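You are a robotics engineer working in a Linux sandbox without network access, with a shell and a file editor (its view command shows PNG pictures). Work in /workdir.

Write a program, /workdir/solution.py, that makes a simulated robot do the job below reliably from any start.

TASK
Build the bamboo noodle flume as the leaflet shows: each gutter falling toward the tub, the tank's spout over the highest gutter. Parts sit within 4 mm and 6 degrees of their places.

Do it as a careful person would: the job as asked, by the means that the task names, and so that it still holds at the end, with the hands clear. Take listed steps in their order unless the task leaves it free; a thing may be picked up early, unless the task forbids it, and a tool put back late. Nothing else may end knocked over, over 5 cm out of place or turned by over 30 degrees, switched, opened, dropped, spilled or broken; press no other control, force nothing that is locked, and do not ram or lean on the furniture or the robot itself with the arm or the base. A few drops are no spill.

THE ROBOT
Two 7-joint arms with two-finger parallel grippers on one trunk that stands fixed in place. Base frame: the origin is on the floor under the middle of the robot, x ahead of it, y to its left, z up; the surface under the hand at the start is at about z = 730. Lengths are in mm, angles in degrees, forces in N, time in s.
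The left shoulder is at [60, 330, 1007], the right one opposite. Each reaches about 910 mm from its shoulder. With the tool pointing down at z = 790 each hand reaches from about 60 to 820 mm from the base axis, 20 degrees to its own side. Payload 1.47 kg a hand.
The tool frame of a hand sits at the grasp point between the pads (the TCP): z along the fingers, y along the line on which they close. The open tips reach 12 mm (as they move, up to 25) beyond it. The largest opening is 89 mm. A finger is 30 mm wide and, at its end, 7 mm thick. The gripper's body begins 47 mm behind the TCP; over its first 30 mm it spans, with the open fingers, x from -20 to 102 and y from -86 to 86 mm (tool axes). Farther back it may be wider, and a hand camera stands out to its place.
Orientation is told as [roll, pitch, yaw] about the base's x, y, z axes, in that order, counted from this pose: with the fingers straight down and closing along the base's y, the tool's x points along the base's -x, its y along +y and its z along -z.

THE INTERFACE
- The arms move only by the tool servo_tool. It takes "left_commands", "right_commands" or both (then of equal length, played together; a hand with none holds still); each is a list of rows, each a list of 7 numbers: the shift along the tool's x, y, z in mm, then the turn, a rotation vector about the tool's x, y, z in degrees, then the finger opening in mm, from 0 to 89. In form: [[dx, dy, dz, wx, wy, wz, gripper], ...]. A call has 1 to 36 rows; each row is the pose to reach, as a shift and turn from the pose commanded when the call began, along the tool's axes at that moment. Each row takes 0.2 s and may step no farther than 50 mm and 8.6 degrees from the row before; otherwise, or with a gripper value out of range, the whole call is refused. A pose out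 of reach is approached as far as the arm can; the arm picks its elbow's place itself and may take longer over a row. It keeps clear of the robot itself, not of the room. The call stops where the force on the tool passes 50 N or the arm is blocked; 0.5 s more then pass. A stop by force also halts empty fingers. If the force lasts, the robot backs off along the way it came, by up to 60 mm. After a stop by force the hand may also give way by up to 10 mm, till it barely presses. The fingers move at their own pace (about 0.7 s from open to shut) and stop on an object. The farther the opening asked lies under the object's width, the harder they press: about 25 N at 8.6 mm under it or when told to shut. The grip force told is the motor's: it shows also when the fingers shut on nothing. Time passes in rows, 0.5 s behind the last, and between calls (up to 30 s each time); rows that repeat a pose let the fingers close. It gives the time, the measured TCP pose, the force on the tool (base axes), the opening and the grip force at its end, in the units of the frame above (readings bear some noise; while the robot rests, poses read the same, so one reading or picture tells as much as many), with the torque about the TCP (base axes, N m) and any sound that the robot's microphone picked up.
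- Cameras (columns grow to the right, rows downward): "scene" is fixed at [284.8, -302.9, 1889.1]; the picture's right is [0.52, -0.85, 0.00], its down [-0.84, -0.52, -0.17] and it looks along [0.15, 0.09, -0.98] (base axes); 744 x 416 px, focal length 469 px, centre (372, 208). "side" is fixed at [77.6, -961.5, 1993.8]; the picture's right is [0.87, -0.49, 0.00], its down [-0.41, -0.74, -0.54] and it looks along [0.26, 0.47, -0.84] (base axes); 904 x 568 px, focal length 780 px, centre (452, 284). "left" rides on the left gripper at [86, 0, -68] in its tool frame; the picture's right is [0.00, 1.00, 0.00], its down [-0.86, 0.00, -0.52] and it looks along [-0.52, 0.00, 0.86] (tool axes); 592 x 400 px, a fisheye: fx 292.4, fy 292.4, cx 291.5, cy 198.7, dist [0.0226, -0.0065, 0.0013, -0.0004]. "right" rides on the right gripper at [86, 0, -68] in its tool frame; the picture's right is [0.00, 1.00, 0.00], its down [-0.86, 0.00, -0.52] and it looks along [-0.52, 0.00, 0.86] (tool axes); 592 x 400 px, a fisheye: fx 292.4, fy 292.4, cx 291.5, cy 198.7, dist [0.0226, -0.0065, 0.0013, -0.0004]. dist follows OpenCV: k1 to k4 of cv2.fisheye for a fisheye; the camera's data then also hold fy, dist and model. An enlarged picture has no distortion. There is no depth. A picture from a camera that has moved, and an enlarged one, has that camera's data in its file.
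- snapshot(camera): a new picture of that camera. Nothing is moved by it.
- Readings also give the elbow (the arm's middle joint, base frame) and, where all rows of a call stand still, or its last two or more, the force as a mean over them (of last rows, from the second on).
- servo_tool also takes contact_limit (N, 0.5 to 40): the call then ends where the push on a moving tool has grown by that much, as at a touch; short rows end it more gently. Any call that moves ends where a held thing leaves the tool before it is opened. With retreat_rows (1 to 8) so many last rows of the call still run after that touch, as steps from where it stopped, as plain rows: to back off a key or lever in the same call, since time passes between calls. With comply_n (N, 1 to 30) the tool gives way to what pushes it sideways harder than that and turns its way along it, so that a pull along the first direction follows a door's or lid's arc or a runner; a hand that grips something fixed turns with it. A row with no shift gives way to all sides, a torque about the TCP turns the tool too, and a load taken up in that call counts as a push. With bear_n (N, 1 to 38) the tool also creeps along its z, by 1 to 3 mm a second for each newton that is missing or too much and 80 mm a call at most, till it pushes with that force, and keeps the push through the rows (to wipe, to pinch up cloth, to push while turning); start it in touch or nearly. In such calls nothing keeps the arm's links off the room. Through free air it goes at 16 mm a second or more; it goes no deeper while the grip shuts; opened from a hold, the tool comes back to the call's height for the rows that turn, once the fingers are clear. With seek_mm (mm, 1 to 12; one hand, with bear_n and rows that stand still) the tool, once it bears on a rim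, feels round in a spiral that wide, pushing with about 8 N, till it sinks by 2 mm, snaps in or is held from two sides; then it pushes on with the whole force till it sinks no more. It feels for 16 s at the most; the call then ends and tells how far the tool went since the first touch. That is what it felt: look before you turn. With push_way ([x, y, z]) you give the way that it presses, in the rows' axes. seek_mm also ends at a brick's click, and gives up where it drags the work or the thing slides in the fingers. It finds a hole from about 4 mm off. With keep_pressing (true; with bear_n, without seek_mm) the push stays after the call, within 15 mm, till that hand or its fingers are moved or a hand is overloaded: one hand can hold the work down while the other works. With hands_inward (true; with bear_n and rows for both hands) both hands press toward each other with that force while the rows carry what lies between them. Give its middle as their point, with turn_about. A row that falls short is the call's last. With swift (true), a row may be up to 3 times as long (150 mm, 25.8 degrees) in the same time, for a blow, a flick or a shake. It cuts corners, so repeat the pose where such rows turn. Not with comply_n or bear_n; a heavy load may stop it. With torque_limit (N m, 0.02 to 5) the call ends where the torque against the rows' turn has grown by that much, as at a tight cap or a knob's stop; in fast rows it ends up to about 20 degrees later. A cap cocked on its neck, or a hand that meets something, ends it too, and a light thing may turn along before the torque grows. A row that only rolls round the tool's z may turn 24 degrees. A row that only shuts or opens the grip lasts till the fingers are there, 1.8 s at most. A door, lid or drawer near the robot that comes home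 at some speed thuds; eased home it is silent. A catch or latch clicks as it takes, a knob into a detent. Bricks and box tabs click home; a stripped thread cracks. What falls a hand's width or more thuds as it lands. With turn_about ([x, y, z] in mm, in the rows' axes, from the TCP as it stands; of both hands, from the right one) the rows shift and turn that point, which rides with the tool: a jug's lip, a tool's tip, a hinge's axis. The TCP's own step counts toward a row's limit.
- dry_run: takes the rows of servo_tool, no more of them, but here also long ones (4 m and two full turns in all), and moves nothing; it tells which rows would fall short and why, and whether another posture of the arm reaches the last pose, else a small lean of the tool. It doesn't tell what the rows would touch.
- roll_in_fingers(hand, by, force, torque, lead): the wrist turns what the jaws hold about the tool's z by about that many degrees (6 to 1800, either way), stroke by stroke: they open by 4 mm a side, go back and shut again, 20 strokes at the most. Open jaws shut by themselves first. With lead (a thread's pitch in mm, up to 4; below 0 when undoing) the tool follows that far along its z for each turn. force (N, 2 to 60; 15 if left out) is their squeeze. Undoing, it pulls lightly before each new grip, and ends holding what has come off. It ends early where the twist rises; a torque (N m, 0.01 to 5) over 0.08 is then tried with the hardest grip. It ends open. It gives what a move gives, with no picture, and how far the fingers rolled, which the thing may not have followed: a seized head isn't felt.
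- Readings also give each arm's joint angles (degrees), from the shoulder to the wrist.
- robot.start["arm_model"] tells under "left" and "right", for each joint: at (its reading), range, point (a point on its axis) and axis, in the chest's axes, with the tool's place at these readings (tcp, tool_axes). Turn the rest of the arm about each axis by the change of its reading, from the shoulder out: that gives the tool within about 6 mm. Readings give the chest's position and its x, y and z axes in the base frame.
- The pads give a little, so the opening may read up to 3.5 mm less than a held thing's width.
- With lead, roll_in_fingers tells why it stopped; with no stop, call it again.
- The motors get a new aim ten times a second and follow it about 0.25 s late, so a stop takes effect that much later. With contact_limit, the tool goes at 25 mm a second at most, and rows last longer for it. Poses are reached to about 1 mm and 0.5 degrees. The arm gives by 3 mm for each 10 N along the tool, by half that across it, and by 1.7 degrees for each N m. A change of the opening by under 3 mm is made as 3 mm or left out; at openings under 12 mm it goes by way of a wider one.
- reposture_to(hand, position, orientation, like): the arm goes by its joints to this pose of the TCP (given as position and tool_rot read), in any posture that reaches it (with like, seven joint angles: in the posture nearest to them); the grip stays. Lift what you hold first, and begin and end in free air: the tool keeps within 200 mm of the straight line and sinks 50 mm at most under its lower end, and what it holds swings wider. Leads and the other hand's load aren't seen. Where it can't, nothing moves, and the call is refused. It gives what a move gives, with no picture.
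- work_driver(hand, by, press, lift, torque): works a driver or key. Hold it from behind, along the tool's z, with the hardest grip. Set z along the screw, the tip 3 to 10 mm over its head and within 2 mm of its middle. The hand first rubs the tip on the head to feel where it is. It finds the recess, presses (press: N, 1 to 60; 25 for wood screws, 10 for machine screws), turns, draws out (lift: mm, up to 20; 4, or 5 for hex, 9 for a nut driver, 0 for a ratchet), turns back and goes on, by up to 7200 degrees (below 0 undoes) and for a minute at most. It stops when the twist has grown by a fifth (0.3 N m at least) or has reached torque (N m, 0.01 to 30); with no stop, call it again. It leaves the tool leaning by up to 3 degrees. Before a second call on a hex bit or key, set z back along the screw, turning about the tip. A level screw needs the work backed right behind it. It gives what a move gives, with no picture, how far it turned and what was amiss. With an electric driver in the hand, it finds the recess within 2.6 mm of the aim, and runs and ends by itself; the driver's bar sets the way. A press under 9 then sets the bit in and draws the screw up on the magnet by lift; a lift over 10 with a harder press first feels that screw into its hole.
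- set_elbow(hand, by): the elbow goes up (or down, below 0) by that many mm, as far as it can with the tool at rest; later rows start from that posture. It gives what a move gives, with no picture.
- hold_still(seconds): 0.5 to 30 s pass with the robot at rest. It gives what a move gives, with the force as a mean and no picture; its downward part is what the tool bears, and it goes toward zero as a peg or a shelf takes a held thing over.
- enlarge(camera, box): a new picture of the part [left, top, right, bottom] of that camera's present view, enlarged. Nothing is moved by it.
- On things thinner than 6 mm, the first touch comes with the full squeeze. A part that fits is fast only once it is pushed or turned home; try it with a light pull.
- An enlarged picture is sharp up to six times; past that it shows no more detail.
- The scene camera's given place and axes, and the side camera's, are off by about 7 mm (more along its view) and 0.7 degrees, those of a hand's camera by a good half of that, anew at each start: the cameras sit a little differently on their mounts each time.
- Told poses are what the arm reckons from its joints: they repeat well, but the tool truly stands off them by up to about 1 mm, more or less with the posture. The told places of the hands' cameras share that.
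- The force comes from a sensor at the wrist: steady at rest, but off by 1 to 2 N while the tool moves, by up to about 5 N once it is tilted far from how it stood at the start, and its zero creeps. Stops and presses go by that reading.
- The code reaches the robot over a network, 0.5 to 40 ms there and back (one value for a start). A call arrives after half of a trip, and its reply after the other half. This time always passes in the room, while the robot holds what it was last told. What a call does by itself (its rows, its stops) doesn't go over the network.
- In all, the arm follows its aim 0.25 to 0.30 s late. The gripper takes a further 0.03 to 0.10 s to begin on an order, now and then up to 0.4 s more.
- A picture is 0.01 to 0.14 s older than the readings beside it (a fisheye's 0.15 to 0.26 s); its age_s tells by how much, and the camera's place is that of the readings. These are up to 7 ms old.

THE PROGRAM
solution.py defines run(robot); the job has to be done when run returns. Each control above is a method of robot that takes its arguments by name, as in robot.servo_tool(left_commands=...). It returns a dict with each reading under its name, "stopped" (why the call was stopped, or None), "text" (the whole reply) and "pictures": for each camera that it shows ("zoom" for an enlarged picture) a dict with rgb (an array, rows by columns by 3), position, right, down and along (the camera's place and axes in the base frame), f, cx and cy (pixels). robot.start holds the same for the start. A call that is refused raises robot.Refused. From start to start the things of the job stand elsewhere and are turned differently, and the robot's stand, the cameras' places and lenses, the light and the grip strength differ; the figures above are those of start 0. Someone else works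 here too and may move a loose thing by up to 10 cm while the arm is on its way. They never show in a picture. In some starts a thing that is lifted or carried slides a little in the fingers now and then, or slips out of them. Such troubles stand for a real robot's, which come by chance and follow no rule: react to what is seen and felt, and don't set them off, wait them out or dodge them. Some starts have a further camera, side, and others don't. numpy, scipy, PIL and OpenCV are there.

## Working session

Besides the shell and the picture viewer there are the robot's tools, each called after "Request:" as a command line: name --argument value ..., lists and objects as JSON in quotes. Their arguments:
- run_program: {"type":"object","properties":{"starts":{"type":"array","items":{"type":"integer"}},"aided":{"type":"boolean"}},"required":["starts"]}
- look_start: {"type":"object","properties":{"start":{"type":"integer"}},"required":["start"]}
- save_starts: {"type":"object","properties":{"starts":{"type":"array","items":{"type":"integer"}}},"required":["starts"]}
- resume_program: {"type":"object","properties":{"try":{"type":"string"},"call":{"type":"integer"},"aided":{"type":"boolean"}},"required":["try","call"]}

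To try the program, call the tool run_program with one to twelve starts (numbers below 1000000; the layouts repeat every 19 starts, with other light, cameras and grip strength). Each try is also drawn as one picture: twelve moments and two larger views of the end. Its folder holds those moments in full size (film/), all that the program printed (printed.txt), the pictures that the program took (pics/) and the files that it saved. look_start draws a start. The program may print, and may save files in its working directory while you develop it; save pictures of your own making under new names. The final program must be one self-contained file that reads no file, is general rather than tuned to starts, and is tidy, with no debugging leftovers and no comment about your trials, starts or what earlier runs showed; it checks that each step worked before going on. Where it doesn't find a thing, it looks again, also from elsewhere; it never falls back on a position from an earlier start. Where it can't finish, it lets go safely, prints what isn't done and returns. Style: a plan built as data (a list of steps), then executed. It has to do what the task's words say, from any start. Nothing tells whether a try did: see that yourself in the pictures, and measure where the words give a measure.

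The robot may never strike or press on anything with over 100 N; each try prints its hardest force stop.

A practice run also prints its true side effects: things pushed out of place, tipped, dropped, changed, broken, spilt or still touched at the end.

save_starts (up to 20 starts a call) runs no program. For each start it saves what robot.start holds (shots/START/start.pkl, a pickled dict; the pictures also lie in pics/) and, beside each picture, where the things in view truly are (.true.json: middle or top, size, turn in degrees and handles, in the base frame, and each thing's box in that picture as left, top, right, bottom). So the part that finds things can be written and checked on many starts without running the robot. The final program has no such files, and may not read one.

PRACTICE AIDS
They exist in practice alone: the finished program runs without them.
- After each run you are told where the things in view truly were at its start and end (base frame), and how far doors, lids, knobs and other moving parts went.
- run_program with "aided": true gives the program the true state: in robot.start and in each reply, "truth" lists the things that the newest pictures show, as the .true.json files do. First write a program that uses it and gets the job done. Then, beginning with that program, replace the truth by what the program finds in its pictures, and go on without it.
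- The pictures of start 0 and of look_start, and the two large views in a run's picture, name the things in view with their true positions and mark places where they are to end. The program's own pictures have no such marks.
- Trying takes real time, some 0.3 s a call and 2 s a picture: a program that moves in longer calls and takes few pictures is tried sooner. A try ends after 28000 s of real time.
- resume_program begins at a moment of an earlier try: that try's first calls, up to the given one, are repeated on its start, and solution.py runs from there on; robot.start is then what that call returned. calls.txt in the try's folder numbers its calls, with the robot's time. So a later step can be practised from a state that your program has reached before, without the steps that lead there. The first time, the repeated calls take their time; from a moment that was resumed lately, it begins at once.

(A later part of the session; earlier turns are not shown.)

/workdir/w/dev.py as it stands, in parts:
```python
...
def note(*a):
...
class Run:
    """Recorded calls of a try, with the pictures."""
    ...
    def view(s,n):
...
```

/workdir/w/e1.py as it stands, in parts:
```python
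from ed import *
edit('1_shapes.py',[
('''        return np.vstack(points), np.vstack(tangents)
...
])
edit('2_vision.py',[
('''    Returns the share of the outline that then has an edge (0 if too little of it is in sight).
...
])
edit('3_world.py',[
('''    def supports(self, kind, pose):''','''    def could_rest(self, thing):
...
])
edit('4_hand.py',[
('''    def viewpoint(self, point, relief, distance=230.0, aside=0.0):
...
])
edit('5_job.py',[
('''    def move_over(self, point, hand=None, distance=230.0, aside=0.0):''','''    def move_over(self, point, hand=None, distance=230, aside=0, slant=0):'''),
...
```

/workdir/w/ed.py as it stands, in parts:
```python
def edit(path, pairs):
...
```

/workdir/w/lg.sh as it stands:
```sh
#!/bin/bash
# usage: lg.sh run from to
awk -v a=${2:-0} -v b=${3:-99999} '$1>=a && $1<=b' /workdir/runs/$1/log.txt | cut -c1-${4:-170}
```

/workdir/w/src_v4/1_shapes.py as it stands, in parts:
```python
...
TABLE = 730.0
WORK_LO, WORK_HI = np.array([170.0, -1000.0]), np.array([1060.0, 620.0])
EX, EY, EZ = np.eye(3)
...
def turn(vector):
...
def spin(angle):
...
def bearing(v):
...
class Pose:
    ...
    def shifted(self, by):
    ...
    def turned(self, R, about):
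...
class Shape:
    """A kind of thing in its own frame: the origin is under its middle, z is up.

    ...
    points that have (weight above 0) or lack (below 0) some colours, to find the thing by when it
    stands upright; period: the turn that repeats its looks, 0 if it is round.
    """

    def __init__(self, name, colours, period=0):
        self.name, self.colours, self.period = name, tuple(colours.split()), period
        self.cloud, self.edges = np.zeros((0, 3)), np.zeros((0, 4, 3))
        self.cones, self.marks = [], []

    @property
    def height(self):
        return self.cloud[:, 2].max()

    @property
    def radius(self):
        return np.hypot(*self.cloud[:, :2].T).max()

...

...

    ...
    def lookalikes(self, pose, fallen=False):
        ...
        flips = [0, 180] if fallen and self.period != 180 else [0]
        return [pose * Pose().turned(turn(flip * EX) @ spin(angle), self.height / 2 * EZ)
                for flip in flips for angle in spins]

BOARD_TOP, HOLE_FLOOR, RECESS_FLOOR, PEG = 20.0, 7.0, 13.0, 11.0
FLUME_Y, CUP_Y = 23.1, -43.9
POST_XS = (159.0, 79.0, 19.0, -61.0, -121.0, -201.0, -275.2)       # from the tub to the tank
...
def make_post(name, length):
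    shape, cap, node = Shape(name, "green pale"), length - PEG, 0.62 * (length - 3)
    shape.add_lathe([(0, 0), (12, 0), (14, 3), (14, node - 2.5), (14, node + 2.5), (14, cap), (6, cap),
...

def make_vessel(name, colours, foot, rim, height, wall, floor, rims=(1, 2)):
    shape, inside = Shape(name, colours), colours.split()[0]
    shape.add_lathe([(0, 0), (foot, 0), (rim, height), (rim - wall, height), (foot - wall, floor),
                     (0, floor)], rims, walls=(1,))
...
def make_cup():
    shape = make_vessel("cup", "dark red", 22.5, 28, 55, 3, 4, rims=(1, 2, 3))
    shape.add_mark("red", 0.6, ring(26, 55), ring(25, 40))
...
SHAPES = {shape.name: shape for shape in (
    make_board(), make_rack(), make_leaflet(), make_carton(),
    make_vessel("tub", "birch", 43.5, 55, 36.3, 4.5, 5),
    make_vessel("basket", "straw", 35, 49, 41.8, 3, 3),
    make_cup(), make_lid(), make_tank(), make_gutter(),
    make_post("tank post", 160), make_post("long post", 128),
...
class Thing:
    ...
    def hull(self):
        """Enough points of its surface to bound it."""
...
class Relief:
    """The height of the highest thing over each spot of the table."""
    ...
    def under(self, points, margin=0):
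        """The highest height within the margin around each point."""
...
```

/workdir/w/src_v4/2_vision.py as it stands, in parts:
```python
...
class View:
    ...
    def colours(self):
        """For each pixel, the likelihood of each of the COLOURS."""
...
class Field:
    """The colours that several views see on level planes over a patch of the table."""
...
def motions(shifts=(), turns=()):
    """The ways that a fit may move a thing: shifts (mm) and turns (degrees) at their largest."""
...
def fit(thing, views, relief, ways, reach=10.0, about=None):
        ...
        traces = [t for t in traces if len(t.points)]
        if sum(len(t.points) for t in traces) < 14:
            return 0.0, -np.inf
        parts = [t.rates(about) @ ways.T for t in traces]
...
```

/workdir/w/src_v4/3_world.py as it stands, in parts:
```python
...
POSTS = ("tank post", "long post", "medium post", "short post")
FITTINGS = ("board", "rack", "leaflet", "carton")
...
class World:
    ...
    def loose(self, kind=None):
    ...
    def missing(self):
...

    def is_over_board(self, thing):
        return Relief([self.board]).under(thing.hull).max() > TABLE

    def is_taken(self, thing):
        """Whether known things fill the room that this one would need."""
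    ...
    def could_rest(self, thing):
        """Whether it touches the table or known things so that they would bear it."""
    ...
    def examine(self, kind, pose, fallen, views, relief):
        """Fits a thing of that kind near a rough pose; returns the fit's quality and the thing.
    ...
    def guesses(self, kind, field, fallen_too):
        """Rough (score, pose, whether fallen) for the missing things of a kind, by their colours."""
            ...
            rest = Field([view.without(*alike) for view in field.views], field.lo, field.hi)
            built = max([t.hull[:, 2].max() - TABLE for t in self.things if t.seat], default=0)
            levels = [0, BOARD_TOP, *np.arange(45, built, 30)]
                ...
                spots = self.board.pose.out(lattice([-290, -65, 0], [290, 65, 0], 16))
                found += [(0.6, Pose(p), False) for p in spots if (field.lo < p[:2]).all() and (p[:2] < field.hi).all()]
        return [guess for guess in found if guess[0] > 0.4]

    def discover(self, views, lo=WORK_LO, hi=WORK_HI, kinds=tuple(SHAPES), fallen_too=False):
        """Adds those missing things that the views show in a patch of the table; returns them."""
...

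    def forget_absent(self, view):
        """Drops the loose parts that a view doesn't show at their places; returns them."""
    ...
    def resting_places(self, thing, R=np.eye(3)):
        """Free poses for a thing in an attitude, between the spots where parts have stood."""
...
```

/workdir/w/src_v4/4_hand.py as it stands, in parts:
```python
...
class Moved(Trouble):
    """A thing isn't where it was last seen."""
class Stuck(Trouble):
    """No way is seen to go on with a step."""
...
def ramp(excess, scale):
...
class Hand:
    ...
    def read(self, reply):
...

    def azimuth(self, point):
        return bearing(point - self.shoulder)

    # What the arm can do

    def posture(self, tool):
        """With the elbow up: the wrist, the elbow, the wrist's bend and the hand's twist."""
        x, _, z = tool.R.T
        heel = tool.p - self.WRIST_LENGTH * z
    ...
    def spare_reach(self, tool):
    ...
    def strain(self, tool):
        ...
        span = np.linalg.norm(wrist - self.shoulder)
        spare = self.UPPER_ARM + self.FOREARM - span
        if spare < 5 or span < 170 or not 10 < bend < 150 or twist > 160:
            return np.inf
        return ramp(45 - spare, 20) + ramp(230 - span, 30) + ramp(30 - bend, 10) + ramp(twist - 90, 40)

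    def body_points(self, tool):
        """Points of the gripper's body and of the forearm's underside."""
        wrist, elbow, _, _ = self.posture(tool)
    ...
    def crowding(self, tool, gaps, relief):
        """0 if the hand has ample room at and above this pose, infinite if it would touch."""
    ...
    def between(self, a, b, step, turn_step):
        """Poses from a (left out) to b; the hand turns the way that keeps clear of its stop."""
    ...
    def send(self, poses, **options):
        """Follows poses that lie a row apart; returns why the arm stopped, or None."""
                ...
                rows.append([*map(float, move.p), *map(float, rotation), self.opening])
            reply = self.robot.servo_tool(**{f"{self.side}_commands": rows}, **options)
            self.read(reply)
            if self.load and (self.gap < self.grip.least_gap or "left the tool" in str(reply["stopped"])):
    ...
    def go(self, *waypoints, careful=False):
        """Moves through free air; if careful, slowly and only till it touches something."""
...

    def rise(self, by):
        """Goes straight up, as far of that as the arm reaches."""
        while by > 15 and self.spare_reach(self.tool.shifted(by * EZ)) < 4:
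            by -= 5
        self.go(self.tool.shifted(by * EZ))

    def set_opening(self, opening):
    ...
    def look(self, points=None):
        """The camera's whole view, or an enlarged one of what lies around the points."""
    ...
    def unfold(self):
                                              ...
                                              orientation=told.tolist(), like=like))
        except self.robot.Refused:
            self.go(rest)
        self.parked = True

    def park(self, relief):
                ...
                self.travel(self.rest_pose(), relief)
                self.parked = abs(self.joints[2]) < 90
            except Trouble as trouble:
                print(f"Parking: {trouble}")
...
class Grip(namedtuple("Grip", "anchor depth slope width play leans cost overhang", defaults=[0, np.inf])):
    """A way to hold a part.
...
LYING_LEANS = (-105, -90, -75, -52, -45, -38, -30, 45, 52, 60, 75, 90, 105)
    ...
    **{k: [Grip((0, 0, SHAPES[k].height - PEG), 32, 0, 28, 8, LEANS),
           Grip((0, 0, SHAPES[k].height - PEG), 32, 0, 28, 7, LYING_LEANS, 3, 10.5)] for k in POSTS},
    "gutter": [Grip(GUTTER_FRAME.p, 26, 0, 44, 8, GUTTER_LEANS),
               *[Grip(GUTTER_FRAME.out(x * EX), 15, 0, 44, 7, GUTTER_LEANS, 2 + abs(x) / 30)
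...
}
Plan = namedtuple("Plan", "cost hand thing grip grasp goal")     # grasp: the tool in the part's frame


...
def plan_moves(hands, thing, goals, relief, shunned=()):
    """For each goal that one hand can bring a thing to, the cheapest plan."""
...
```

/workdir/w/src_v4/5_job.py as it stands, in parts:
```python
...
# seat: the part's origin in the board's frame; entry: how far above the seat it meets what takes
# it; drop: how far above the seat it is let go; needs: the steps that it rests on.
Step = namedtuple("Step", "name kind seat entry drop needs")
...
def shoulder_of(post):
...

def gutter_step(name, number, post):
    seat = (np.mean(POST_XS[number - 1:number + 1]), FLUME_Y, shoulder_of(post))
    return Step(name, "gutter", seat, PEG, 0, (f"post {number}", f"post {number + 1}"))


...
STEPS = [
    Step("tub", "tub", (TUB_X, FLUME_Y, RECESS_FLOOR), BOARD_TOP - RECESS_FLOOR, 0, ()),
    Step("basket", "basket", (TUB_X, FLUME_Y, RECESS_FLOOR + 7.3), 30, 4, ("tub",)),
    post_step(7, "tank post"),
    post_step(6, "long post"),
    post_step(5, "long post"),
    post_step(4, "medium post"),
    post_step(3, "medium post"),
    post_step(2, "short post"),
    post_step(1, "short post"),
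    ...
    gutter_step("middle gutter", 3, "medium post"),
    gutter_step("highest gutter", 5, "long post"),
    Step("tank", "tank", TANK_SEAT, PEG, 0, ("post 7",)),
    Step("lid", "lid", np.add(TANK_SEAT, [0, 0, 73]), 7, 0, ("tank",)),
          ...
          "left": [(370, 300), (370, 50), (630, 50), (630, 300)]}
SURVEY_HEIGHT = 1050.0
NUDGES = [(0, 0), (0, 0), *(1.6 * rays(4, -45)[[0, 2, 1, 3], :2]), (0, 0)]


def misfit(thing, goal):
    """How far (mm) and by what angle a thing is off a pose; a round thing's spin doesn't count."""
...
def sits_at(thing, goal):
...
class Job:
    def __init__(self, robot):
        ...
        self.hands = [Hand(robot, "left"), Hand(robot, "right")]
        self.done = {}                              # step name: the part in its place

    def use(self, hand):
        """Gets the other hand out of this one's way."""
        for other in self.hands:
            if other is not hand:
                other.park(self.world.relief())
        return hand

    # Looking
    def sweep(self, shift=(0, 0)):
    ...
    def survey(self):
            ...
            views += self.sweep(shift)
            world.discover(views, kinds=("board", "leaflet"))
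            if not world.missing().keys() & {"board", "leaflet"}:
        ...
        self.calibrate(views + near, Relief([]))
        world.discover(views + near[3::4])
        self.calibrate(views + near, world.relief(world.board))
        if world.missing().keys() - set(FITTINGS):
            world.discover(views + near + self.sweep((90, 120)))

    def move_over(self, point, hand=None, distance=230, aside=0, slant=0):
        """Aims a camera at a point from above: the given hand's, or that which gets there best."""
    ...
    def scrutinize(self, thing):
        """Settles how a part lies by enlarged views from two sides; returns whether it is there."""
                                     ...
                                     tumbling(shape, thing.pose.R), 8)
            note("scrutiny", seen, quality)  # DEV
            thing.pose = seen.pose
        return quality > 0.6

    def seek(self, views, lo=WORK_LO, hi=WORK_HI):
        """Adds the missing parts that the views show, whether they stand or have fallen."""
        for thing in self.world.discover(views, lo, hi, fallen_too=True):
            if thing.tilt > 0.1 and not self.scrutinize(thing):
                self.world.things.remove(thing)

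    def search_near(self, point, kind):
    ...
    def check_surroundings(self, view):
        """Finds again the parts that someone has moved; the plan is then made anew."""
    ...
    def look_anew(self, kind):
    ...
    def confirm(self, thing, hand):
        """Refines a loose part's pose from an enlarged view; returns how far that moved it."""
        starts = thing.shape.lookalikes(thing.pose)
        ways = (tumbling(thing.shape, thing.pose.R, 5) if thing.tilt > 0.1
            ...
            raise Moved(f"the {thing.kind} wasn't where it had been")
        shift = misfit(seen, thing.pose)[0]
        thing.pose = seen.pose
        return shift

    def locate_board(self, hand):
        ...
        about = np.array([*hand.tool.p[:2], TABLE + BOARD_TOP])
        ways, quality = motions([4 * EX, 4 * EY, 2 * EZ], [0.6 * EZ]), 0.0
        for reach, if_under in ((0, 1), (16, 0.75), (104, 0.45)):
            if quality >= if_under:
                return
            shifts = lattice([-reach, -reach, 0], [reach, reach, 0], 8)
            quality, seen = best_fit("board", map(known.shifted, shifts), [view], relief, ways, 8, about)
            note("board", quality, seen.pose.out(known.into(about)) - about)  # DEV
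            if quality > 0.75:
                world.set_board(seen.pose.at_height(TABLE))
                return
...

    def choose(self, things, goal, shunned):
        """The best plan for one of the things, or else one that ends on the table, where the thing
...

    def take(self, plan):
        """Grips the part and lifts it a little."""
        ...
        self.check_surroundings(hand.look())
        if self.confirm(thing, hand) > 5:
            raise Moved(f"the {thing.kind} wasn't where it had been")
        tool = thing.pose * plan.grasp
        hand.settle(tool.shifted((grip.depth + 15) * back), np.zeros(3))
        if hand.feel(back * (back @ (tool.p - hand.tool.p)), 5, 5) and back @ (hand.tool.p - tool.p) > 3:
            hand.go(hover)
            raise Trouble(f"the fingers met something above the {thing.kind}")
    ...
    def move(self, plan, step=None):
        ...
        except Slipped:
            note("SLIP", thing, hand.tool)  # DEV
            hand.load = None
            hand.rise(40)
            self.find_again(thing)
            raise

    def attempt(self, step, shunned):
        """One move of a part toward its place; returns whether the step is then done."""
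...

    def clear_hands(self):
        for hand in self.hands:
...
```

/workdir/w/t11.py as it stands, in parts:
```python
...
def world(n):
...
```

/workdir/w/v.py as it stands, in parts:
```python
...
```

```bash
cd /workdir; f=$(grep -l "at its end" runs/01[234]*/log.txt); echo $f; n=$(grep "at its end" $f | awk '{print $1}'); w/lg.sh $(basename $(dirname $f)) $((n-45)) $((n+12)) 170 | grep -v "guess\|times; it"; python3 - <<'E'
exec(open('/workdir/w/dev.py').read())
for d in sorted(glob.glob('runs/01[34]*')):
    r=Run(d.split('/')[1]); J=[]
    for n,(name,kw,rep) in enumerate(r.R):
        if n>8 and 'left_joint angles' in rep: J+= [rep['left_joint angles'],rep['right_joint angles']]
    J=np.array(J); print(d,J.min(0).round(),J.max(0).round())
print([ (j['range']) for j in r.R[0][2]['arm_model']['left']['joints']] if 'joints' in r.R[0][2]['arm_model']['left'] else r.R[0][2]['arm_model']['left'])
E
grep -h "out of reach" runs/01[34]*/log.txt | grep -v "other arm" | cut -c1-100 | head -30
```

```text
runs/014_start14/log.txt
1175 elbow left 119.30 4.59 [-11.0 -64.0 52.0 140.0 35.0 64.0 22.0] [42.0 -35.0 16.0 142.0 -19.0 57.0 65.0] [-0.3 1.0 0.8]
1187 elbow right 93.01 5.05 [14.0 -51.0 -63.0 127.0 -27.0 59.0 -36.0] [-33.0 -20.0 -31.0 127.0 20.0 57.0 -73.0] [0.1 0.2 0.2]
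1203 elbow right 40.50 4.43 [-2.0 -73.0 -24.0 158.0 -17.0 63.0 -12.0] [-29.0 -65.0 -7.0 159.0 11.0 62.0 -36.0] [0.3 0.5 0.4]
1205 found <gutter [1025.9 -677.2 755.3] y-89.1 t100> 0.64
1208 elbow right 40.20 2.90 [-160.0 -70.0 120.0 54.0 11.0 49.0 65.0] [-175.0 -58.0 158.0 53.0 -34.0 53.0 83.0] [-0.3 0.0 0.5]
1213   robot: right hand out of reach, approached as far as the arm can: row 14 (row 14: joint 1 at its end (1 is at the shoulder); short by 5.0 mm and 5.0 degrees)
1214   robot: right hand out of reach, approached as far as the arm can: row 1
1214 elbow right 95.80 95.73 [-175.0 -77.0 96.0 68.0 126.0 82.0 -85.0] [-175.0 -77.0 96.0 68.0 126.0 82.0 -85.0] [0.0 0.0 0.0]
1217 elbow right 127.91 4.87 [-147.0 -67.0 45.0 125.0 51.0 102.0 -48.0] [-83.0 -34.0 17.0 130.0 11.0 73.0 -10.0] [-0.3 -0.2 -0.4]
1217 real 2013.05 cpu 284.92
runs/013_start1 [ -60.  -57.  -42.   56.  -51.   18. -100.] [ 49.  54.  57. 162.  31.  86. 108.]
runs/013_start4 [ -67.  -58.  -45.   26.  -52.   19. -153.] [ 66.  72.  68. 167.  62. 113.  92.]
runs/013_start5 [-173.  -73.  -55.   58.  -61.   20.  -99.] [ 68.  78. 147. 173.  49. 104. 112.]
runs/013_start6 [ -74.  -58.  -41.   57.  -39.   18. -131.] [ 47.  57.  60. 162.  72.  84. 109.]
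runs/013_start7 [-168.  -65. -163.   23.  -54.   18. -124.] [175.  73. 150. 165.  48. 102. 128.]
runs/013_start8 [-128.  -71.  -42.   56.  -38.   18. -110.] [ 44.  65. 129. 172.  51.  85.  99.]
runs/014_start10 [ -79.  -83. -159.   54.  -50.   21. -142.] [139.  61.  66. 175.  84. 130. 123.]
runs/014_start11 [-175.  -80. -170.   51.  -79.   12. -139.] [175.  88. 172. 176.  94. 120. 141.]
runs/014_start13 [-172.  -72.  -68.   49.  -64.   11. -118.] [ 85.  69. 158. 166.  86.  99. 119.]
runs/014_start14 [-175.  -78.  -63.   53.  -85.    7. -116.] [ 73.  70. 158. 174. 126. 102. 125.]
runs/014_start16 [-173.  -78.  -53.   60.  -66.   18. -159.] [ 88.  62. 151. 166.  81.  97.  98.]
runs/014_start17 [ -63.  -63.  -50.   53.  -79.   20. -162.] [ 85.  69.  62. 169.  84.  88. 113.]
{'at': [5.63, 14.91, 25.11, 86.43, -6.36, 80.08, -148.91], 'range': [[-175.0, 175.0], [-116.0, 118.0], [-175.0, 175.0], [-3.0, 181.0], [-175.0, 175.0], [-95.0, 178.0], [-175.0, 175.0]], 'point': [[60.0, 330.0, 0.0], [60.0, 330.0, 0.0], [135.0, 322.6, 283.1], [178.6, 295.9, 270.9], [483.3, 122.2, 287.8], [483.3, 122.2, 287.8], [548.4, 83.0, 190.8]], 'axis': [[0.0, 0.0, -1.0], [0.098, 0.9952, 0.0], [-0.256, 0.0252, -0.9663], [0.4968, 0.861, -0.1092], [-0.8436, 0.5086, 0.1723], [0.5163, 0.8564, 0.0], [0.0, 0.0001, 1.0]], 'slides': [False, False, False, False, False, False, False], 'tcp': [548.4, 83.0, 41.0], 'tool_axes': [[-1.0, 0.0, 0.0], [0.0, 1.0, -0.0001], [0.0, -0.0001, -1.0]]}
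 676   robot: left hand out of reach, approached as far as the arm can: row 1
 780   robot: right hand out of reach, approached as far as the arm can: row 1
1031   robot: right hand out of reach, approached as far as the arm can: row 1
1035   robot: right hand out of reach, approached as far as the arm can: row 1
1825   robot: right hand out of reach, approached as far as the arm can: row 1
1952   robot: left hand out of reach, approached as far as the arm can: row 1
1968   robot: right hand out of reach, approached as far as the arm can: row 1
 907   robot: right hand out of reach, approached as far as the arm can: row 1
 667   robot: right hand out of reach, approached as far as the arm can: row 1
 907   robot: right hand out of reach, approached as far as the arm can: row 1
1213   robot: right hand out of reach, approached as far as the arm can: row 14 (row 14: joint 1 at 
1214   robot: right hand out of reach, approached as far as the arm can: row 1
 826   robot: right hand out of reach, approached as far as the arm can: row 1
 953   robot: right hand out of reach, approached as far as the arm can: row 1
```

```bash
cd /workdir/w; ./lg.sh 014_start10 925 1030 150 | grep -v "times; it\|elbow" | head -40; python3 v.py 014_start10 3 0.8 962 966 970 975 980 985
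```

```text
 925 load lid 0.81 foot [-0.0 1.1 0.4] rot [0.3 -0.1 -0.0] 17.20
 926 board 0.99 [-0.7 0.4 0.9]
 931   robot: stopped in row 10 (right hand): the force on the tool changed by as much as was asked; the commanded pose now lies on the row's line, as
 931 lowered lid 0.11 [0.7 -0.0] (0, 0)
 933 load lid 0.83 foot [-0.1 -0.1 -0.5] rot [-0.3 -0.3 0.0] 17.20
 937 board 0.99 [0.2 -0.3 0.3]
 938 verify lid 0.86 [-0.2 0.2 -0.4] [-0.9 -0.4 0.0]
 947 confirm <cup [354.2 54.1 729.1] y0.0 t0> 1.00 [1.0 -0.7 -0.9]
 947 plan first cup left 2.51 True (337,38,790 h-48 l0 r6) (460,-221,804 h-89 l0 r6)
 954 confirm <cup [354.3 54.8 730.1] y0.0 t0> 0.99 [0.1 0.6 1.0]
 957 gap 7.70 [0.2 -0.3 -0.3]
 960 load cup 0.99 foot [0.2 0.8 0.4] rot [0.4 0.3 -0.0] 7.70
 962   robot: heard: thud
 962 DROP cup <cup [473.7 -200.9 913.3] y-38.6 t0>
 962 SLIP <cup [473.7 -200.9 913.3] y-38.6 t0> (449,-203,974 h-87 l-1 r6)
 980   guess 0.80 0.65 True <cup [363.4 -416.0 742.6] y110.7 t104> False
 980   guess 0.82 0.93 False <short post [553.4 -390.6 737.0] y0.0 t0> True
 986   guess 0.76 0.89 False <short post [553.3 -390.8 737.0] y0.0 t0> True
1022   guess 1.21 0.49 False <cup [388.5 -532.4 730.0] y0.0 t0> True
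1022   guess 0.74 0.87 False <short post [553.3 -390.3 737.0] y0.0 t0> True
1022   guess 0.97 0.50 True <short post [743.9 -873.7 958.8] y-93.5 t173> False
1022   guess 0.91 0.49 True <short post [871.7 601.9 917.1] y-168.5 t114> False
1022   guess 0.90 0.44 True <short post [869.5 580.2 920.2] y-170.7 t103> False
1022   guess 0.88 0.58 True <short post [773.8 -931.9 847.1] y70.4 t129> False
1022   guess 0.88 0.65 True <short post [776.1 -936.2 897.2] y-93.0 t173> False
1022 TROUBLE first cup the cup was dropped on purpose
1027 confirm <cup [388.1 -531.6 729.6] y0.0 t0> 1.00 [0.9 -1.5 -0.4]
1027 plan first cup right 2.96 True (398,-510,791 h-24 l-0 r-6) (460,-221,804 h91 l0 r-6)
```

View /workdir/w/m1.png

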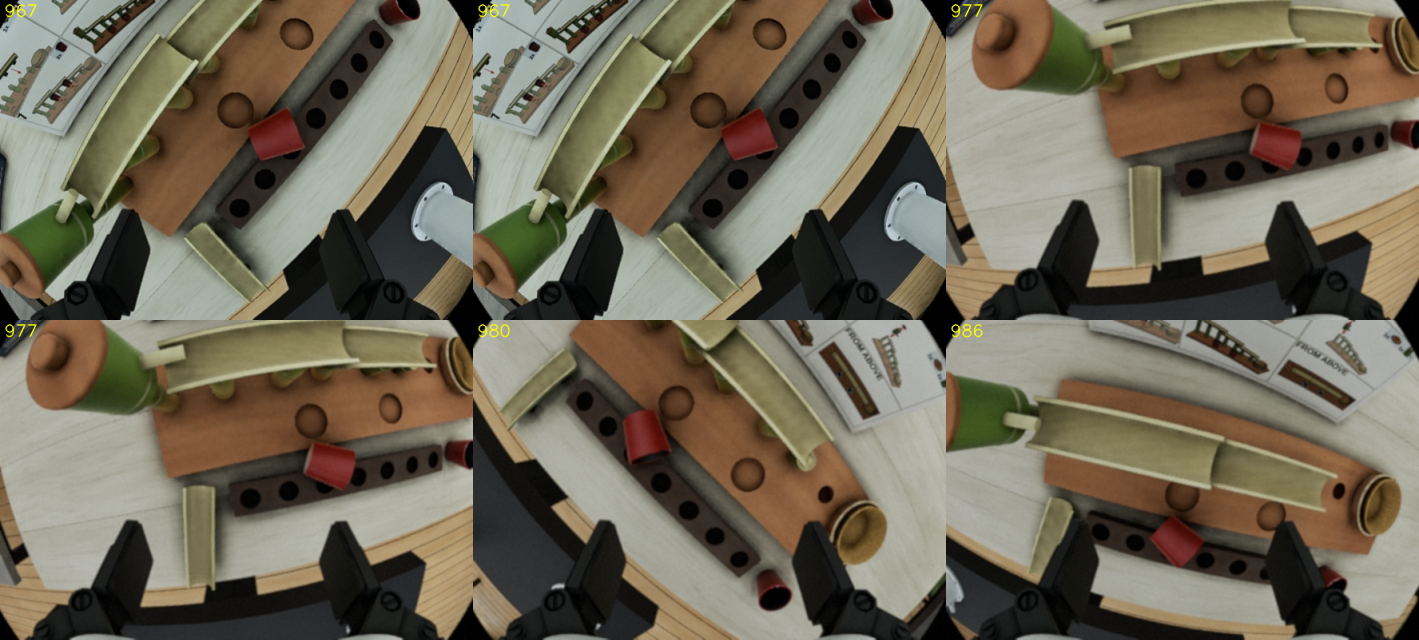

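```bash
cd /workdir; grep -h "absent" runs/01[34]*/log.txt | cut -c1-100 | awk '{print $NF, $0}' | sort -n | tail -12; grep -n "cup" runs/014_start10/log.txt | grep -v guess | head -8 | cut -c1-140; w/lg.sh 014_start10 1030 1130 150 | grep -v "times; it\|elbow\|post" | head -30
```

```text
0.00  608 absent <gutter [332.0 5.3 730.1] y94.0 t0> 0.00
0.01  361 absent <medium post [555.1 -250.6 790.3] y-5.6 t0> 0.01
0.03  481 absent <short post [424.7 90.9 743.3] y-146.3 t90> 0.03
0.12  108 absent <tub [672.2 -459.4 729.4] y0.0 t0> 0.12
0.12  110 absent <tub [536.1 -723.2 730.1] y0.0 t0> 0.12
0.31  418 absent <gutter [298.6 -23.2 730.0] y-86.8 t0> 0.31
8:  65 found <cup [353.2 54.8 730.0] y0.0 t0> 0.92
9:  65 found <cup [387.1 -530.1 730.0] y0.0 t0> 0.84
479: 947 confirm <cup [354.2 54.1 729.1] y0.0 t0> 1.00 [1.0 -0.7 -0.9]
480: 947 plan first cup left 2.51 True (337,38,790 h-48 l0 r6) (460,-221,804 h-89 l0 r6)
482: 954 confirm <cup [354.3 54.8 730.1] y0.0 t0> 0.99 [0.1 0.6 1.0]
485: 960 load cup 0.99 foot [0.2 0.8 0.4] rot [0.4 0.3 -0.0] 7.70
487: 962 DROP cup <cup [473.7 -200.9 913.3] y-38.6 t0>
488: 962 SLIP <cup [473.7 -200.9 913.3] y-38.6 t0> (449,-203,974 h-87 l-1 r6)
1034 confirm <cup [388.3 -531.8 730.1] y0.0 t0> 1.00 [0.3 -0.2 0.5]
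1037 gap 8.00 [0.2 0.3 -0.2]
1040 load cup 0.96 foot [-0.2 -1.2 0.3] rot [-0.2 0.1 0.0] 8.00
1041 DROP cup <cup [427.1 -431.8 800.8] y40.5 t0>
1041 SLIP <cup [427.1 -431.8 800.8] y40.5 t0> (420,-408,862 h16 l0 r-6)
1054   guess 0.82 0.62 True <cup [407.2 -528.8 759.7] y25.4 t107> True
1054   guess 0.78 0.92 True <cup [406.2 -525.2 750.9] y-10.7 t84> True
1054   guess 0.77 0.61 True <cup [360.5 -460.2 734.1] y109.8 t101> False
1054 found <cup [406.2 -525.2 750.9] y-10.7 t84> 1.06
1061 scrutiny <cup [405.7 -524.6 751.8] y-10.0 t84> 0.96
1061 scrutiny <cup [405.7 -524.6 751.8] y-10.0 t84> 0.97
1061 TROUBLE first cup the cup was dropped on purpose
1067 confirm <cup [406.1 -525.8 755.3] y-10.2 t84> 0.99 [0.4 -1.2 3.4]
1067 plan first cup right 4.56 True (394,-589,783 h75 l45 r46) (460,-226,809 h115 l-30 r-6)
1076 confirm <cup [406.0 -524.0 752.4] y-9.9 t84> 1.00 [-0.0 1.8 -2.8]
1082 gap 10.40 [1.0 -0.1 0.5]
1085 load cup 0.99 foot [-0.1 -0.8 -1.1] rot [-1.5 -0.0 0.3] 10.40
1092 load cup 1.00 foot [-1.7 -1.2 0.1] rot [-1.2 -2.1 0.0] 9.50
1093 board 0.81 [0.1 -0.3 -1.1]
1098   robot: stopped in row 9 (right hand): the force on the tool changed by as much as was asked; the commanded pose now lies on the row's line, as 
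1098 lowered cup 0.00 [-0.1 0.2] (0, 0)
1100 load cup 0.90 foot [-1.0 -0.6 0.1] rot [-0.2 -0.5 0.1] 9.50
1104 board 0.80 [0.2 -1.2 -1.6]
1105 verify first cup 0.98 [-0.5 0.3 -0.5] [0.2 0.0 -0.0]
1105 TROUBLE second cup no cup is to be seen
1108 UNFOLD right [83.0 36.0 -153.0 129.0 19.0 75.0 -17.0]
```

```bash
cd /workdir; python3 - <<'E'
import glob,re,numpy as np
for d in sorted(glob.glob('runs/01[234]*')):
    L=[l for l in open(d+'/log.txt') if re.match(r' *\d+ board ',l)]
    q=np.array([float(l.split()[2]) for l in L]); s=np.array([np.linalg.norm(np.array(re.findall(r'\[([-\d. e]*)\]',l)[0].split(),float)) for l in L])
    print(d[5:],len(L),'q<0.75:',[(int(l.split()[0]),float(a),round(float(b))) for l,a,b in zip(L,q,s) if a<.75 or b>4][:12])
E
```

```text
012_start0 42 q<0.75: []
012_start12 43 q<0.75: []
012_start15 49 q<0.75: []
012_start2 60 q<0.75: [(731, 0.88, 5), (735, 0.97, 5)]
012_start3 44 q<0.75: []
012_start9 40 q<0.75: []
013_start1 42 q<0.75: []
013_start4 42 q<0.75: [(641, 0.0, 0), (641, 0.59, 16)]
013_start5 42 q<0.75: []
013_start6 41 q<0.75: []
013_start7 59 q<0.75: [(578, 0.0, 0), (578, 0.0, 23), (578, 0.6, 97), (586, 0.0, 0), (586, 0.0, 23), (586, 0.71, 135)]
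013_start8 51 q<0.75: []
014_start10 40 q<0.75: []
014_start11 200 q<0.75: [(1265, 0.0, 0), (1265, 0.0, 23), (1265, 0.61, 97), (1277, 0.0, 0), (1277, 0.0, 23), (1277, 0.97, 119), (1381, 0.3, 1), (1381, 0.53, 18), (1389, 0.27, 1), (1389, 0.44, 20), (1389, 0.53, 83), (1396, 0.27, 5)]
014_start13 44 q<0.75: []
014_start14 29 q<0.75: [(541, 0.96, 6), (832, 0.96, 8), (1120, 0.84, 6)]
014_start16 45 q<0.75: []
014_start17 23 q<0.75: [(469, 0.97, 6), (512, 0.99, 5)]
```

```bash
cd /workdir/w; cat > e2.py <<'E'
from ed import *
edit('1_shapes.py',[
('''    stands upright; period: the turn that repeats its looks, 0 if it is round.
    """

    def __init__(self, name, colours, period=0):
        self.name, self.colours, self.period = name, tuple(colours.split()), period
''','''    stands upright; colours: those that show when it has fallen; period: the turn that repeats its
    looks, 0 if it is round; peg: the length of a thin peg on its top.
    """

    def __init__(self, name, colours, period=0, peg=0.0):
        self.name, self.colours, self.period, self.peg = name, tuple(colours.split()), period, peg
'''),
('''        return [pose * Pose().turned(turn(flip * EX) @ spin(angle), self.height / 2 * EZ)
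''','''        return [pose * Pose().turned(turn(flip * EX) @ spin(angle), (self.height - self.peg) / 2 * EZ)
'''),
('Shape(name, "green pale"), length','Shape(name, "green pale", peg=PEG), length'),
('''def make_vessel(name, colours, foot, rim, height, wall, floor, rims=(1, 2)):
    shape, inside = Shape(name, colours), colours.split()[0]
''','''def make_vessel(name, outside, inside, foot, rim, height, wall, floor, rims=(1, 2)):
    shape = Shape(name, outside)
'''),
('make_vessel("cup", "dark red", 22.5','make_vessel("cup", "red", "dark", 22.5'),
('make_vessel("tub", "birch", 43.5','make_vessel("tub", "birch", "birch", 43.5'),
('make_vessel("basket", "straw", 35','make_vessel("basket", "straw", "straw", 35'),
('''    @property
    def marks(self):''','''    @property
    def top(self):
        return self.hull[:, 2].max()

    @property
    def marks(self):'''),
])
edit('2_vision.py',[
('''        if sum(len(t.points) for t in traces) < 14:
''','''        if sum(len(t.points) for t in traces) < (60 if thing.kind == "board" else 14):
'''),
])
edit('3_world.py',[
('''    def is_over_board(self, thing):
        return Relief([self.board]).under(thing.hull).max() > TABLE
''','''    def strays(self):
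        """The loose parts that lie on the board, the highest first."""
        board = Relief([self.board])
        return sorted((t for t in self.loose() if board.under(t.hull).max() > TABLE), key=lambda t: -t.top)
'''),
('max([t.hull[:, 2].max() - TABLE for t in self.things if t.seat], default=0)','max([t.top - TABLE for t in self.things if t.seat], default=0)'),
('''                found += [(0.6, Pose(p), False) for p in spots if (field.lo < p[:2]).all() and (p[:2] < field.hi).all()]
''','''                inside = ((field.lo < spots[:, :2]) & (spots[:, :2] < field.hi)).all(1)
                found += [(0.6, Pose(spot), False) for spot in spots[inside]]
'''),
])
between('3_world.py','    def discover(','    def forget_absent','''    def candidates(self, kinds, field, fallen_too):
        """Things that may be the missing ones of these kinds, the likeliest first."""
        relief, found = self.relief(), []
        for kind in filter(self.missing().get, kinds):
            for score, pose, fallen in self.guesses(kind, field, fallen_too):
                quality, thing = self.examine(kind, pose, fallen, field.views, relief)
                if fallen_too and score * quality > 0.38: note("  guess", score, quality, fallen, thing, self.could_rest(thing))  # DEV
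                if score * quality > (0.2 if kind in FITTINGS else 0.38):
                    if not fallen or self.could_rest(thing):
                        found.append((quality + 0.3 * score - 0.1 * fallen, thing))
        return [thing for _, thing in sorted(found, key=lambda candidate: -candidate[0])]

    def discover(self, views, lo=WORK_LO, hi=WORK_HI, kinds=tuple(SHAPES), fallen_too=False):
        """Adds the missing things that the views show in a patch of the table, and yields each."""
        field = Field(views, np.maximum(lo, WORK_LO), np.minimum(hi, WORK_HI))
        for group in [(k,) for k in kinds if k not in POSTS] + [[k for k in kinds if k in POSTS]]:
            for thing in self.candidates(group, field, fallen_too):
                if self.missing()[thing.kind] and (thing.kind in FITTINGS or not self.is_taken(thing)):
                    self.things.append(thing)
                    note("found", thing)  # DEV
                    yield thing

    def take_stock(self, views, kinds=tuple(SHAPES)):
        """Adds the things that stand on the table, and notes where the parts among them stand."""
        self.footholds += [t.pose.p[:2] for t in self.discover(views, kinds=kinds) if t.kind not in FITTINGS]

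''')
edit('4_hand.py',[
('''        spare = self.UPPER_ARM + self.FOREARM - span
        if spare < 5 or span < 170 or not 10 < bend < 150 or twist > 160:
            return np.inf
        return ramp(45 - spare, 20) + ramp(230 - span, 30) + ramp(30 - bend, 10) + ramp(twist - 90, 40)
''','''        spare = self.UPPER_ARM + self.FOREARM - span
        off_other_arm = np.hypot(*(wrist - self.shoulder * [1, -1, 1])[:2])
        if spare < 5 or span < 170 or off_other_arm < 240 or not 10 < bend < 150 or twist > 160:
            return np.inf
        return (ramp(45 - spare, 20) + ramp(230 - span, 30) + ramp(300 - off_other_arm, 40)
                + ramp(30 - bend, 10) + ramp(twist - 90, 40))
'''),
('''    def azimuth(self, point):
        return bearing(point - self.shoulder)
''','''    def azimuth(self, point):
        return bearing(point - self.shoulder)

    @property
    def is_wound_up(self):
        """Whether the shoulder's joints have turned against each other toward their stops."""
        return abs(self.joints[2]) > 90
'''),
('''            reply = self.robot.servo_tool(**{f"{self.side}_commands": rows}, **options)
''','''            reply = self.robot.servo_tool(**{f"{self.side}_commands": rows}, **options)
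'''),
('''    def rise(self, by):
        """Goes straight up, as far of that as the arm reaches."""
        while by > 15 and self.spare_reach(self.tool.shifted(by * EZ)) < 4:
            by -= 5
        self.go(self.tool.shifted(by * EZ))
''','''    def rise(self, by):
        """Goes straight up, as far of that as the arm can."""
        while by > 15 and self.spare_reach(self.tool.shifted(by * EZ)) < 4:
            by -= 5
        self.send(self.between(self.tool, self.tool.shifted(by * EZ), 30, 7.5))
'''),
('''        except self.robot.Refused:
            self.go(rest)
        self.parked = True
''','''        except self.robot.Refused:
            self.send(self.between(self.tool, rest, 40, 7.5))
        self.parked = np.linalg.norm(self.tool.p - rest.p) < 30
'''),
('''                self.parked = abs(self.joints[2]) < 90
''','''                self.parked = not self.is_wound_up
'''),
('''           Grip((0, 0, SHAPES[k].height - PEG), 32, 0, 28, 7, LYING_LEANS, 3, 10.5)] for k in POSTS},
''','''           Grip((0, 0, SHAPES[k].height - PEG), 32, 0, 28, 7, LYING_LEANS, 3, 10.5),
           Grip((0, 0, SHAPES[k].height / 2 + 10), 30, 0, 25, 5, (-90, 90), 20, -7.5)] for k in POSTS},
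'''),
('''Plan = namedtuple("Plan", "cost hand thing grip grasp goal")     # grasp: the tool in the part's frame
''','''
# grasp: the tool in the part's frame; direct: whether the goal is the part's place in the flume.
Plan = namedtuple("Plan", "cost hand thing grip grasp goal direct", defaults=[True])
'''),
])
edit('5_job.py',[
('''def gutter_step(name, number, post):
    seat = (np.mean(POST_XS[number - 1:number + 1]), FLUME_Y, shoulder_of(post))
    return Step(name, "gutter", seat, PEG, 0, (f"post {number}", f"post {number + 1}"))
''','''def gutter_step(name, number, post, *overlapped):
    seat = (np.mean(POST_XS[number - 1:number + 1]), FLUME_Y, shoulder_of(post))
    return Step(name, "gutter", seat, PEG, 0, (f"post {number}", f"post {number + 1}", *overlapped))
'''),
('needs: the steps that it rests on.','needs: the steps that it rests on or overlaps.'),
('3, "medium post"),\n    gutter','3, "medium post", "lowest gutter"),\n    gutter'),
('gutter_step("highest gutter", 5, "long post")','gutter_step("highest gutter", 5, "long post", "middle gutter")'),
('PEG, 0, ("post 7",))','PEG, 0, ("post 7", "highest gutter"))'),
('''SURVEY_HEIGHT = 1050.0
''','''SURVEY_HEIGHT = 1050.0
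MOST_TRIES = 12
'''),
('''        self.done = {}                              # step name: the part in its place

    def use(self, hand):
        """Gets the other hand out of this one's way."""
        for other in self.hands:
            if other is not hand:
''','''        self.done = {}                              # step name: the part in its place
        self.doubted = set()                        # done steps whose parts may have been knocked
        self.tries = Counter()

    def use(self, hand):
        """Gets the other hand out of this one's way, and this one out of a cramped posture."""
        for other in self.hands:
            if other is not hand or hand.is_wound_up:
'''),
('world.discover(views, kinds=("board", "leaflet"))','world.take_stock(views, ("board", "leaflet"))'),
('world.discover(views + near[3::4])','world.take_stock(views + near[3::4])'),
('world.discover(views + near + self.sweep((90, 120)))','world.take_stock(views + near + self.sweep((90, 120)))'),
('''        for thing in self.world.discover(views, lo, hi, fallen_too=True):
            if thing.tilt > 0.1 and not self.scrutinize(thing):
                self.world.things.remove(thing)
''','''        phantoms = []
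        for thing in self.world.discover(views, lo, hi, fallen_too=True):
            tried = len(phantoms) > 3 or any(np.linalg.norm(thing.middle - p) < 8 for p in phantoms)
            middle = thing.middle
            if tried or not self.scrutinize(thing):
                self.world.things.remove(thing)
                phantoms += [middle] * (not tried)
'''),
('''            note("scrutiny", seen, quality)  # DEV
            thing.pose = seen.pose
        return quality > 0.6
''','''            note("scrutiny", seen, quality)  # DEV
            thing.pose = seen.pose
        if thing.tilt < 2.5:
            thing.pose = Pose(thing.pose.p, spin(bearing(thing.pose.R[:, 0])))
        return quality > 0.6
'''),
('''        """Refines a loose part's pose from an enlarged view; returns how far that moved it."""
''','''        """Refines a loose part's pose from an enlarged view."""
'''),
('''        shift = misfit(seen, thing.pose)[0]
        thing.pose = seen.pose
        return shift
''','''        thing.pose = seen.pose
'''),
('''        ways, quality = motions([4 * EX, 4 * EY, 2 * EZ], [0.6 * EZ]), 0.0
        for reach, if_under in ((0, 1), (16, 0.75), (104, 0.45)):
            if quality >= if_under:
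                return
''','''        ways, quality = motions([4 * EX, 4 * EY, 2 * EZ], [0.6 * EZ]), 0.5
        for reach, if_under in ((0, 1), (16, 0.75), (104, 0.45)):
            if not 0 < quality < if_under:
                return
'''),
('''            if quality > 0.75:
                world.set_board''','''            if quality > (0.85 if reach else 0.75):
                world.set_board'''),
('''        if self.confirm(thing, hand) > 5:
            raise Moved(f"the {thing.kind} wasn't where it had been")
        tool = thing.pose * plan.grasp
''','''        self.confirm(thing, hand)
        planned, tool = tool, thing.pose * plan.grasp
        if (np.linalg.norm(tool.p - planned.p) > 12 or not np.allclose(tool.R, planned.R, atol=0.3)
                or hand.crowding(tool.shifted(2 * EZ), (grip.width,), self.world.relief(thing)) == np.inf):
            raise Moved(f"the {thing.kind} wasn't where it had been")
'''),
('''            note("SLIP", thing, hand.tool)  # DEV
            hand.load = None
''','''            note("SLIP", thing, hand.tool)  # DEV
            hand.load = None
            self.doubt(thing.middle, 170)
'''),
])
between('5_job.py','    def choose(','    def take(','''    def choose(self, things, goal, shunned, direct=True):
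        """The best plan for one of the things. Where it is awkward or impossible to bring one
        straight to the goal, the plan may end on the table, where it can be gripped anew."""
        plans = [plan for thing in things if direct
                 for plan in plan_moves(self.hands, thing, [goal], self.world.relief(thing), shunned)]
        if not any(plan.cost < 14 for plan in plans):
            plans += [plan for thing in things for plan in self.relays(thing, goal, shunned)]
        return min(plans, key=lambda plan: plan.cost, default=None)

    def relays(self, thing, goal, shunned):
        """A few plans that leave a thing on the table: upright, where a hand can take it on to
        the goal, or else still lying, where a hand has the room to stand it up."""
        relief, plans = self.world.relief(thing), []
        cleared = self.world.relief(thing, *self.world.strays())
        for lying in (False, True)[:1 + (thing.tilt > 45)]:
            rests = self.world.resting_places(thing, thing.pose.R if lying else np.eye(3))
            for first in plan_moves(self.hands, thing, itertools.islice(rests, 120), relief, shunned):
                laid = Thing(thing.kind, first.goal)
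                then = Pose([*laid.middle[:2], TABLE], goal.R) if lying else goal
                plans += [first._replace(cost=first.cost + onward.cost + 3 + 6 * lying, direct=False)
                          for onward in plan_moves(self.hands, laid, [then], cleared)]
                if len(plans) == 10:
                    break
            if any(plan.cost < 25 for plan in plans):
                break
        return plans

''')
between('5_job.py','    def attempt(','    def clear_hands','''    def options(self, step):
        """What to move next for a step, as (parts, the step that they are for, whether they may go
        there now), the most urgent first. Parts that lie on the board are in the way."""
        strays = self.world.strays()
        if strays:
            own = next(s for s in STEPS if s.kind == strays[0].kind and s.name not in self.done)
            yield strays[:1], own, own is step and len(strays) == 1
        yield self.world.loose(step.kind), step, True

    def advance(self, step, shunned):
        """Makes one move for a step; returns the part and the hand if that ended on its seat."""
        for things, purpose, direct in self.options(step):
            goal = self.world.board.pose * Pose(np.add(purpose.seat, purpose.drop * EZ))
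            plan = self.choose(things, goal, shunned, direct)
            if plan:
                self.check_surroundings(self.move_over(plan.thing.middle, plan.hand).look())
                self.confirm(plan.thing, plan.hand)
                plan = self.choose([plan.thing], goal, shunned, direct)
            if plan:
                break
        else:
            raise Stuck(f"no {step.kind} is to be seen where a hand can take it")
        thing, tool = plan.thing, plan.thing.pose * plan.grasp
        note("plan", step.name, plan.hand.side, plan.cost, plan.direct, tool, plan.goal * plan.grasp, thing.kind)  # DEV
        if thing in self.world.strays():
            self.doubt(thing.middle, thing.shape.height / 2 + thing.shape.radius + 10)
        try:
            self.move(plan, step if plan.direct else None)
        except Trouble as trouble:
            if not isinstance(trouble, (Moved, Slipped)):
                shunned.append((plan.hand, tool.R))
                self.doubt(plan.hand.tool.p, 120)
            raise
        return (thing, plan.hand) if plan.direct else (None, None)

    def attempt(self, step, shunned):
        """Makes one move for a step, unless its part is there already, and checks the outcome."""
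        seat = Pose(step.seat)
        there = [t for t in self.world.loose(step.kind) if sits_at(t, self.world.board.pose * seat)]
        thing, hand = (there[0], None) if there else self.advance(step, shunned)
        if thing and self.is_in_place(thing, step, hand):
            thing.seat, thing.pose = seat, self.world.board.pose * seat
            self.done[step.name] = thing

    def doubt(self, point, reach):
        """Notes that the placed parts around a point may have been knocked."""
        self.doubted |= {name for name, thing in self.done.items()
                         if np.hypot(*(thing.hull - point)[:, :2].T).min() < reach}

    def undo(self, name):
        """Counts a step as not done, and with it those that need it."""
        self.done.pop(name).seat = None
        for step in STEPS:
            if name in step.needs and step.name in self.done:
                self.undo(step.name)

    def inspect(self):
        """Looks at the doubted parts from the top down. A post that carries a part which is in
        its place is in its own."""
        for step in STEPS[::-1]:
            if step.name in self.doubted and step.name in self.done:
                carries = step.kind in POSTS and any(step.name in s.needs for s in STEPS if s.name in self.done)
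                if not carries:
                    thing = self.done[step.name]
                    try:
                        self.is_in_place(thing, step)
                    finally:
                        if thing.seat is None:
                            print(f"{step.name}: it is out of its place")
                            self.undo(step.name)
            self.doubted.discard(step.name)

    def next_step(self):
        """The first open step that isn't given up and has what it needs."""
        return next((s for s in STEPS if s.name not in self.done and self.tries[s.name] < MOST_TRIES
                     and all(name in self.done for name in s.needs)), None)

    def work(self):
        """Goes through the open steps in their order, and back to those that have come undone."""
        shunned, lost = {step.name: [] for step in STEPS}, Counter()
        while self.next_step() or self.doubted:
            step = self.next_step()
            try:
                if self.doubted:
                    self.inspect()
                    continue
                self.tries[step.name] += 1
                try:
                    self.attempt(step, shunned[step.name])
                except Stuck:
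                    lost[step.name] += 1
                    if lost[step.name] > 2:
                        self.tries[step.name] = MOST_TRIES
                    else:
                        self.look_anew(step.kind)
                    raise
            except Trouble as trouble:
                pass

''')
E
echo
```

```text
(no output)
```

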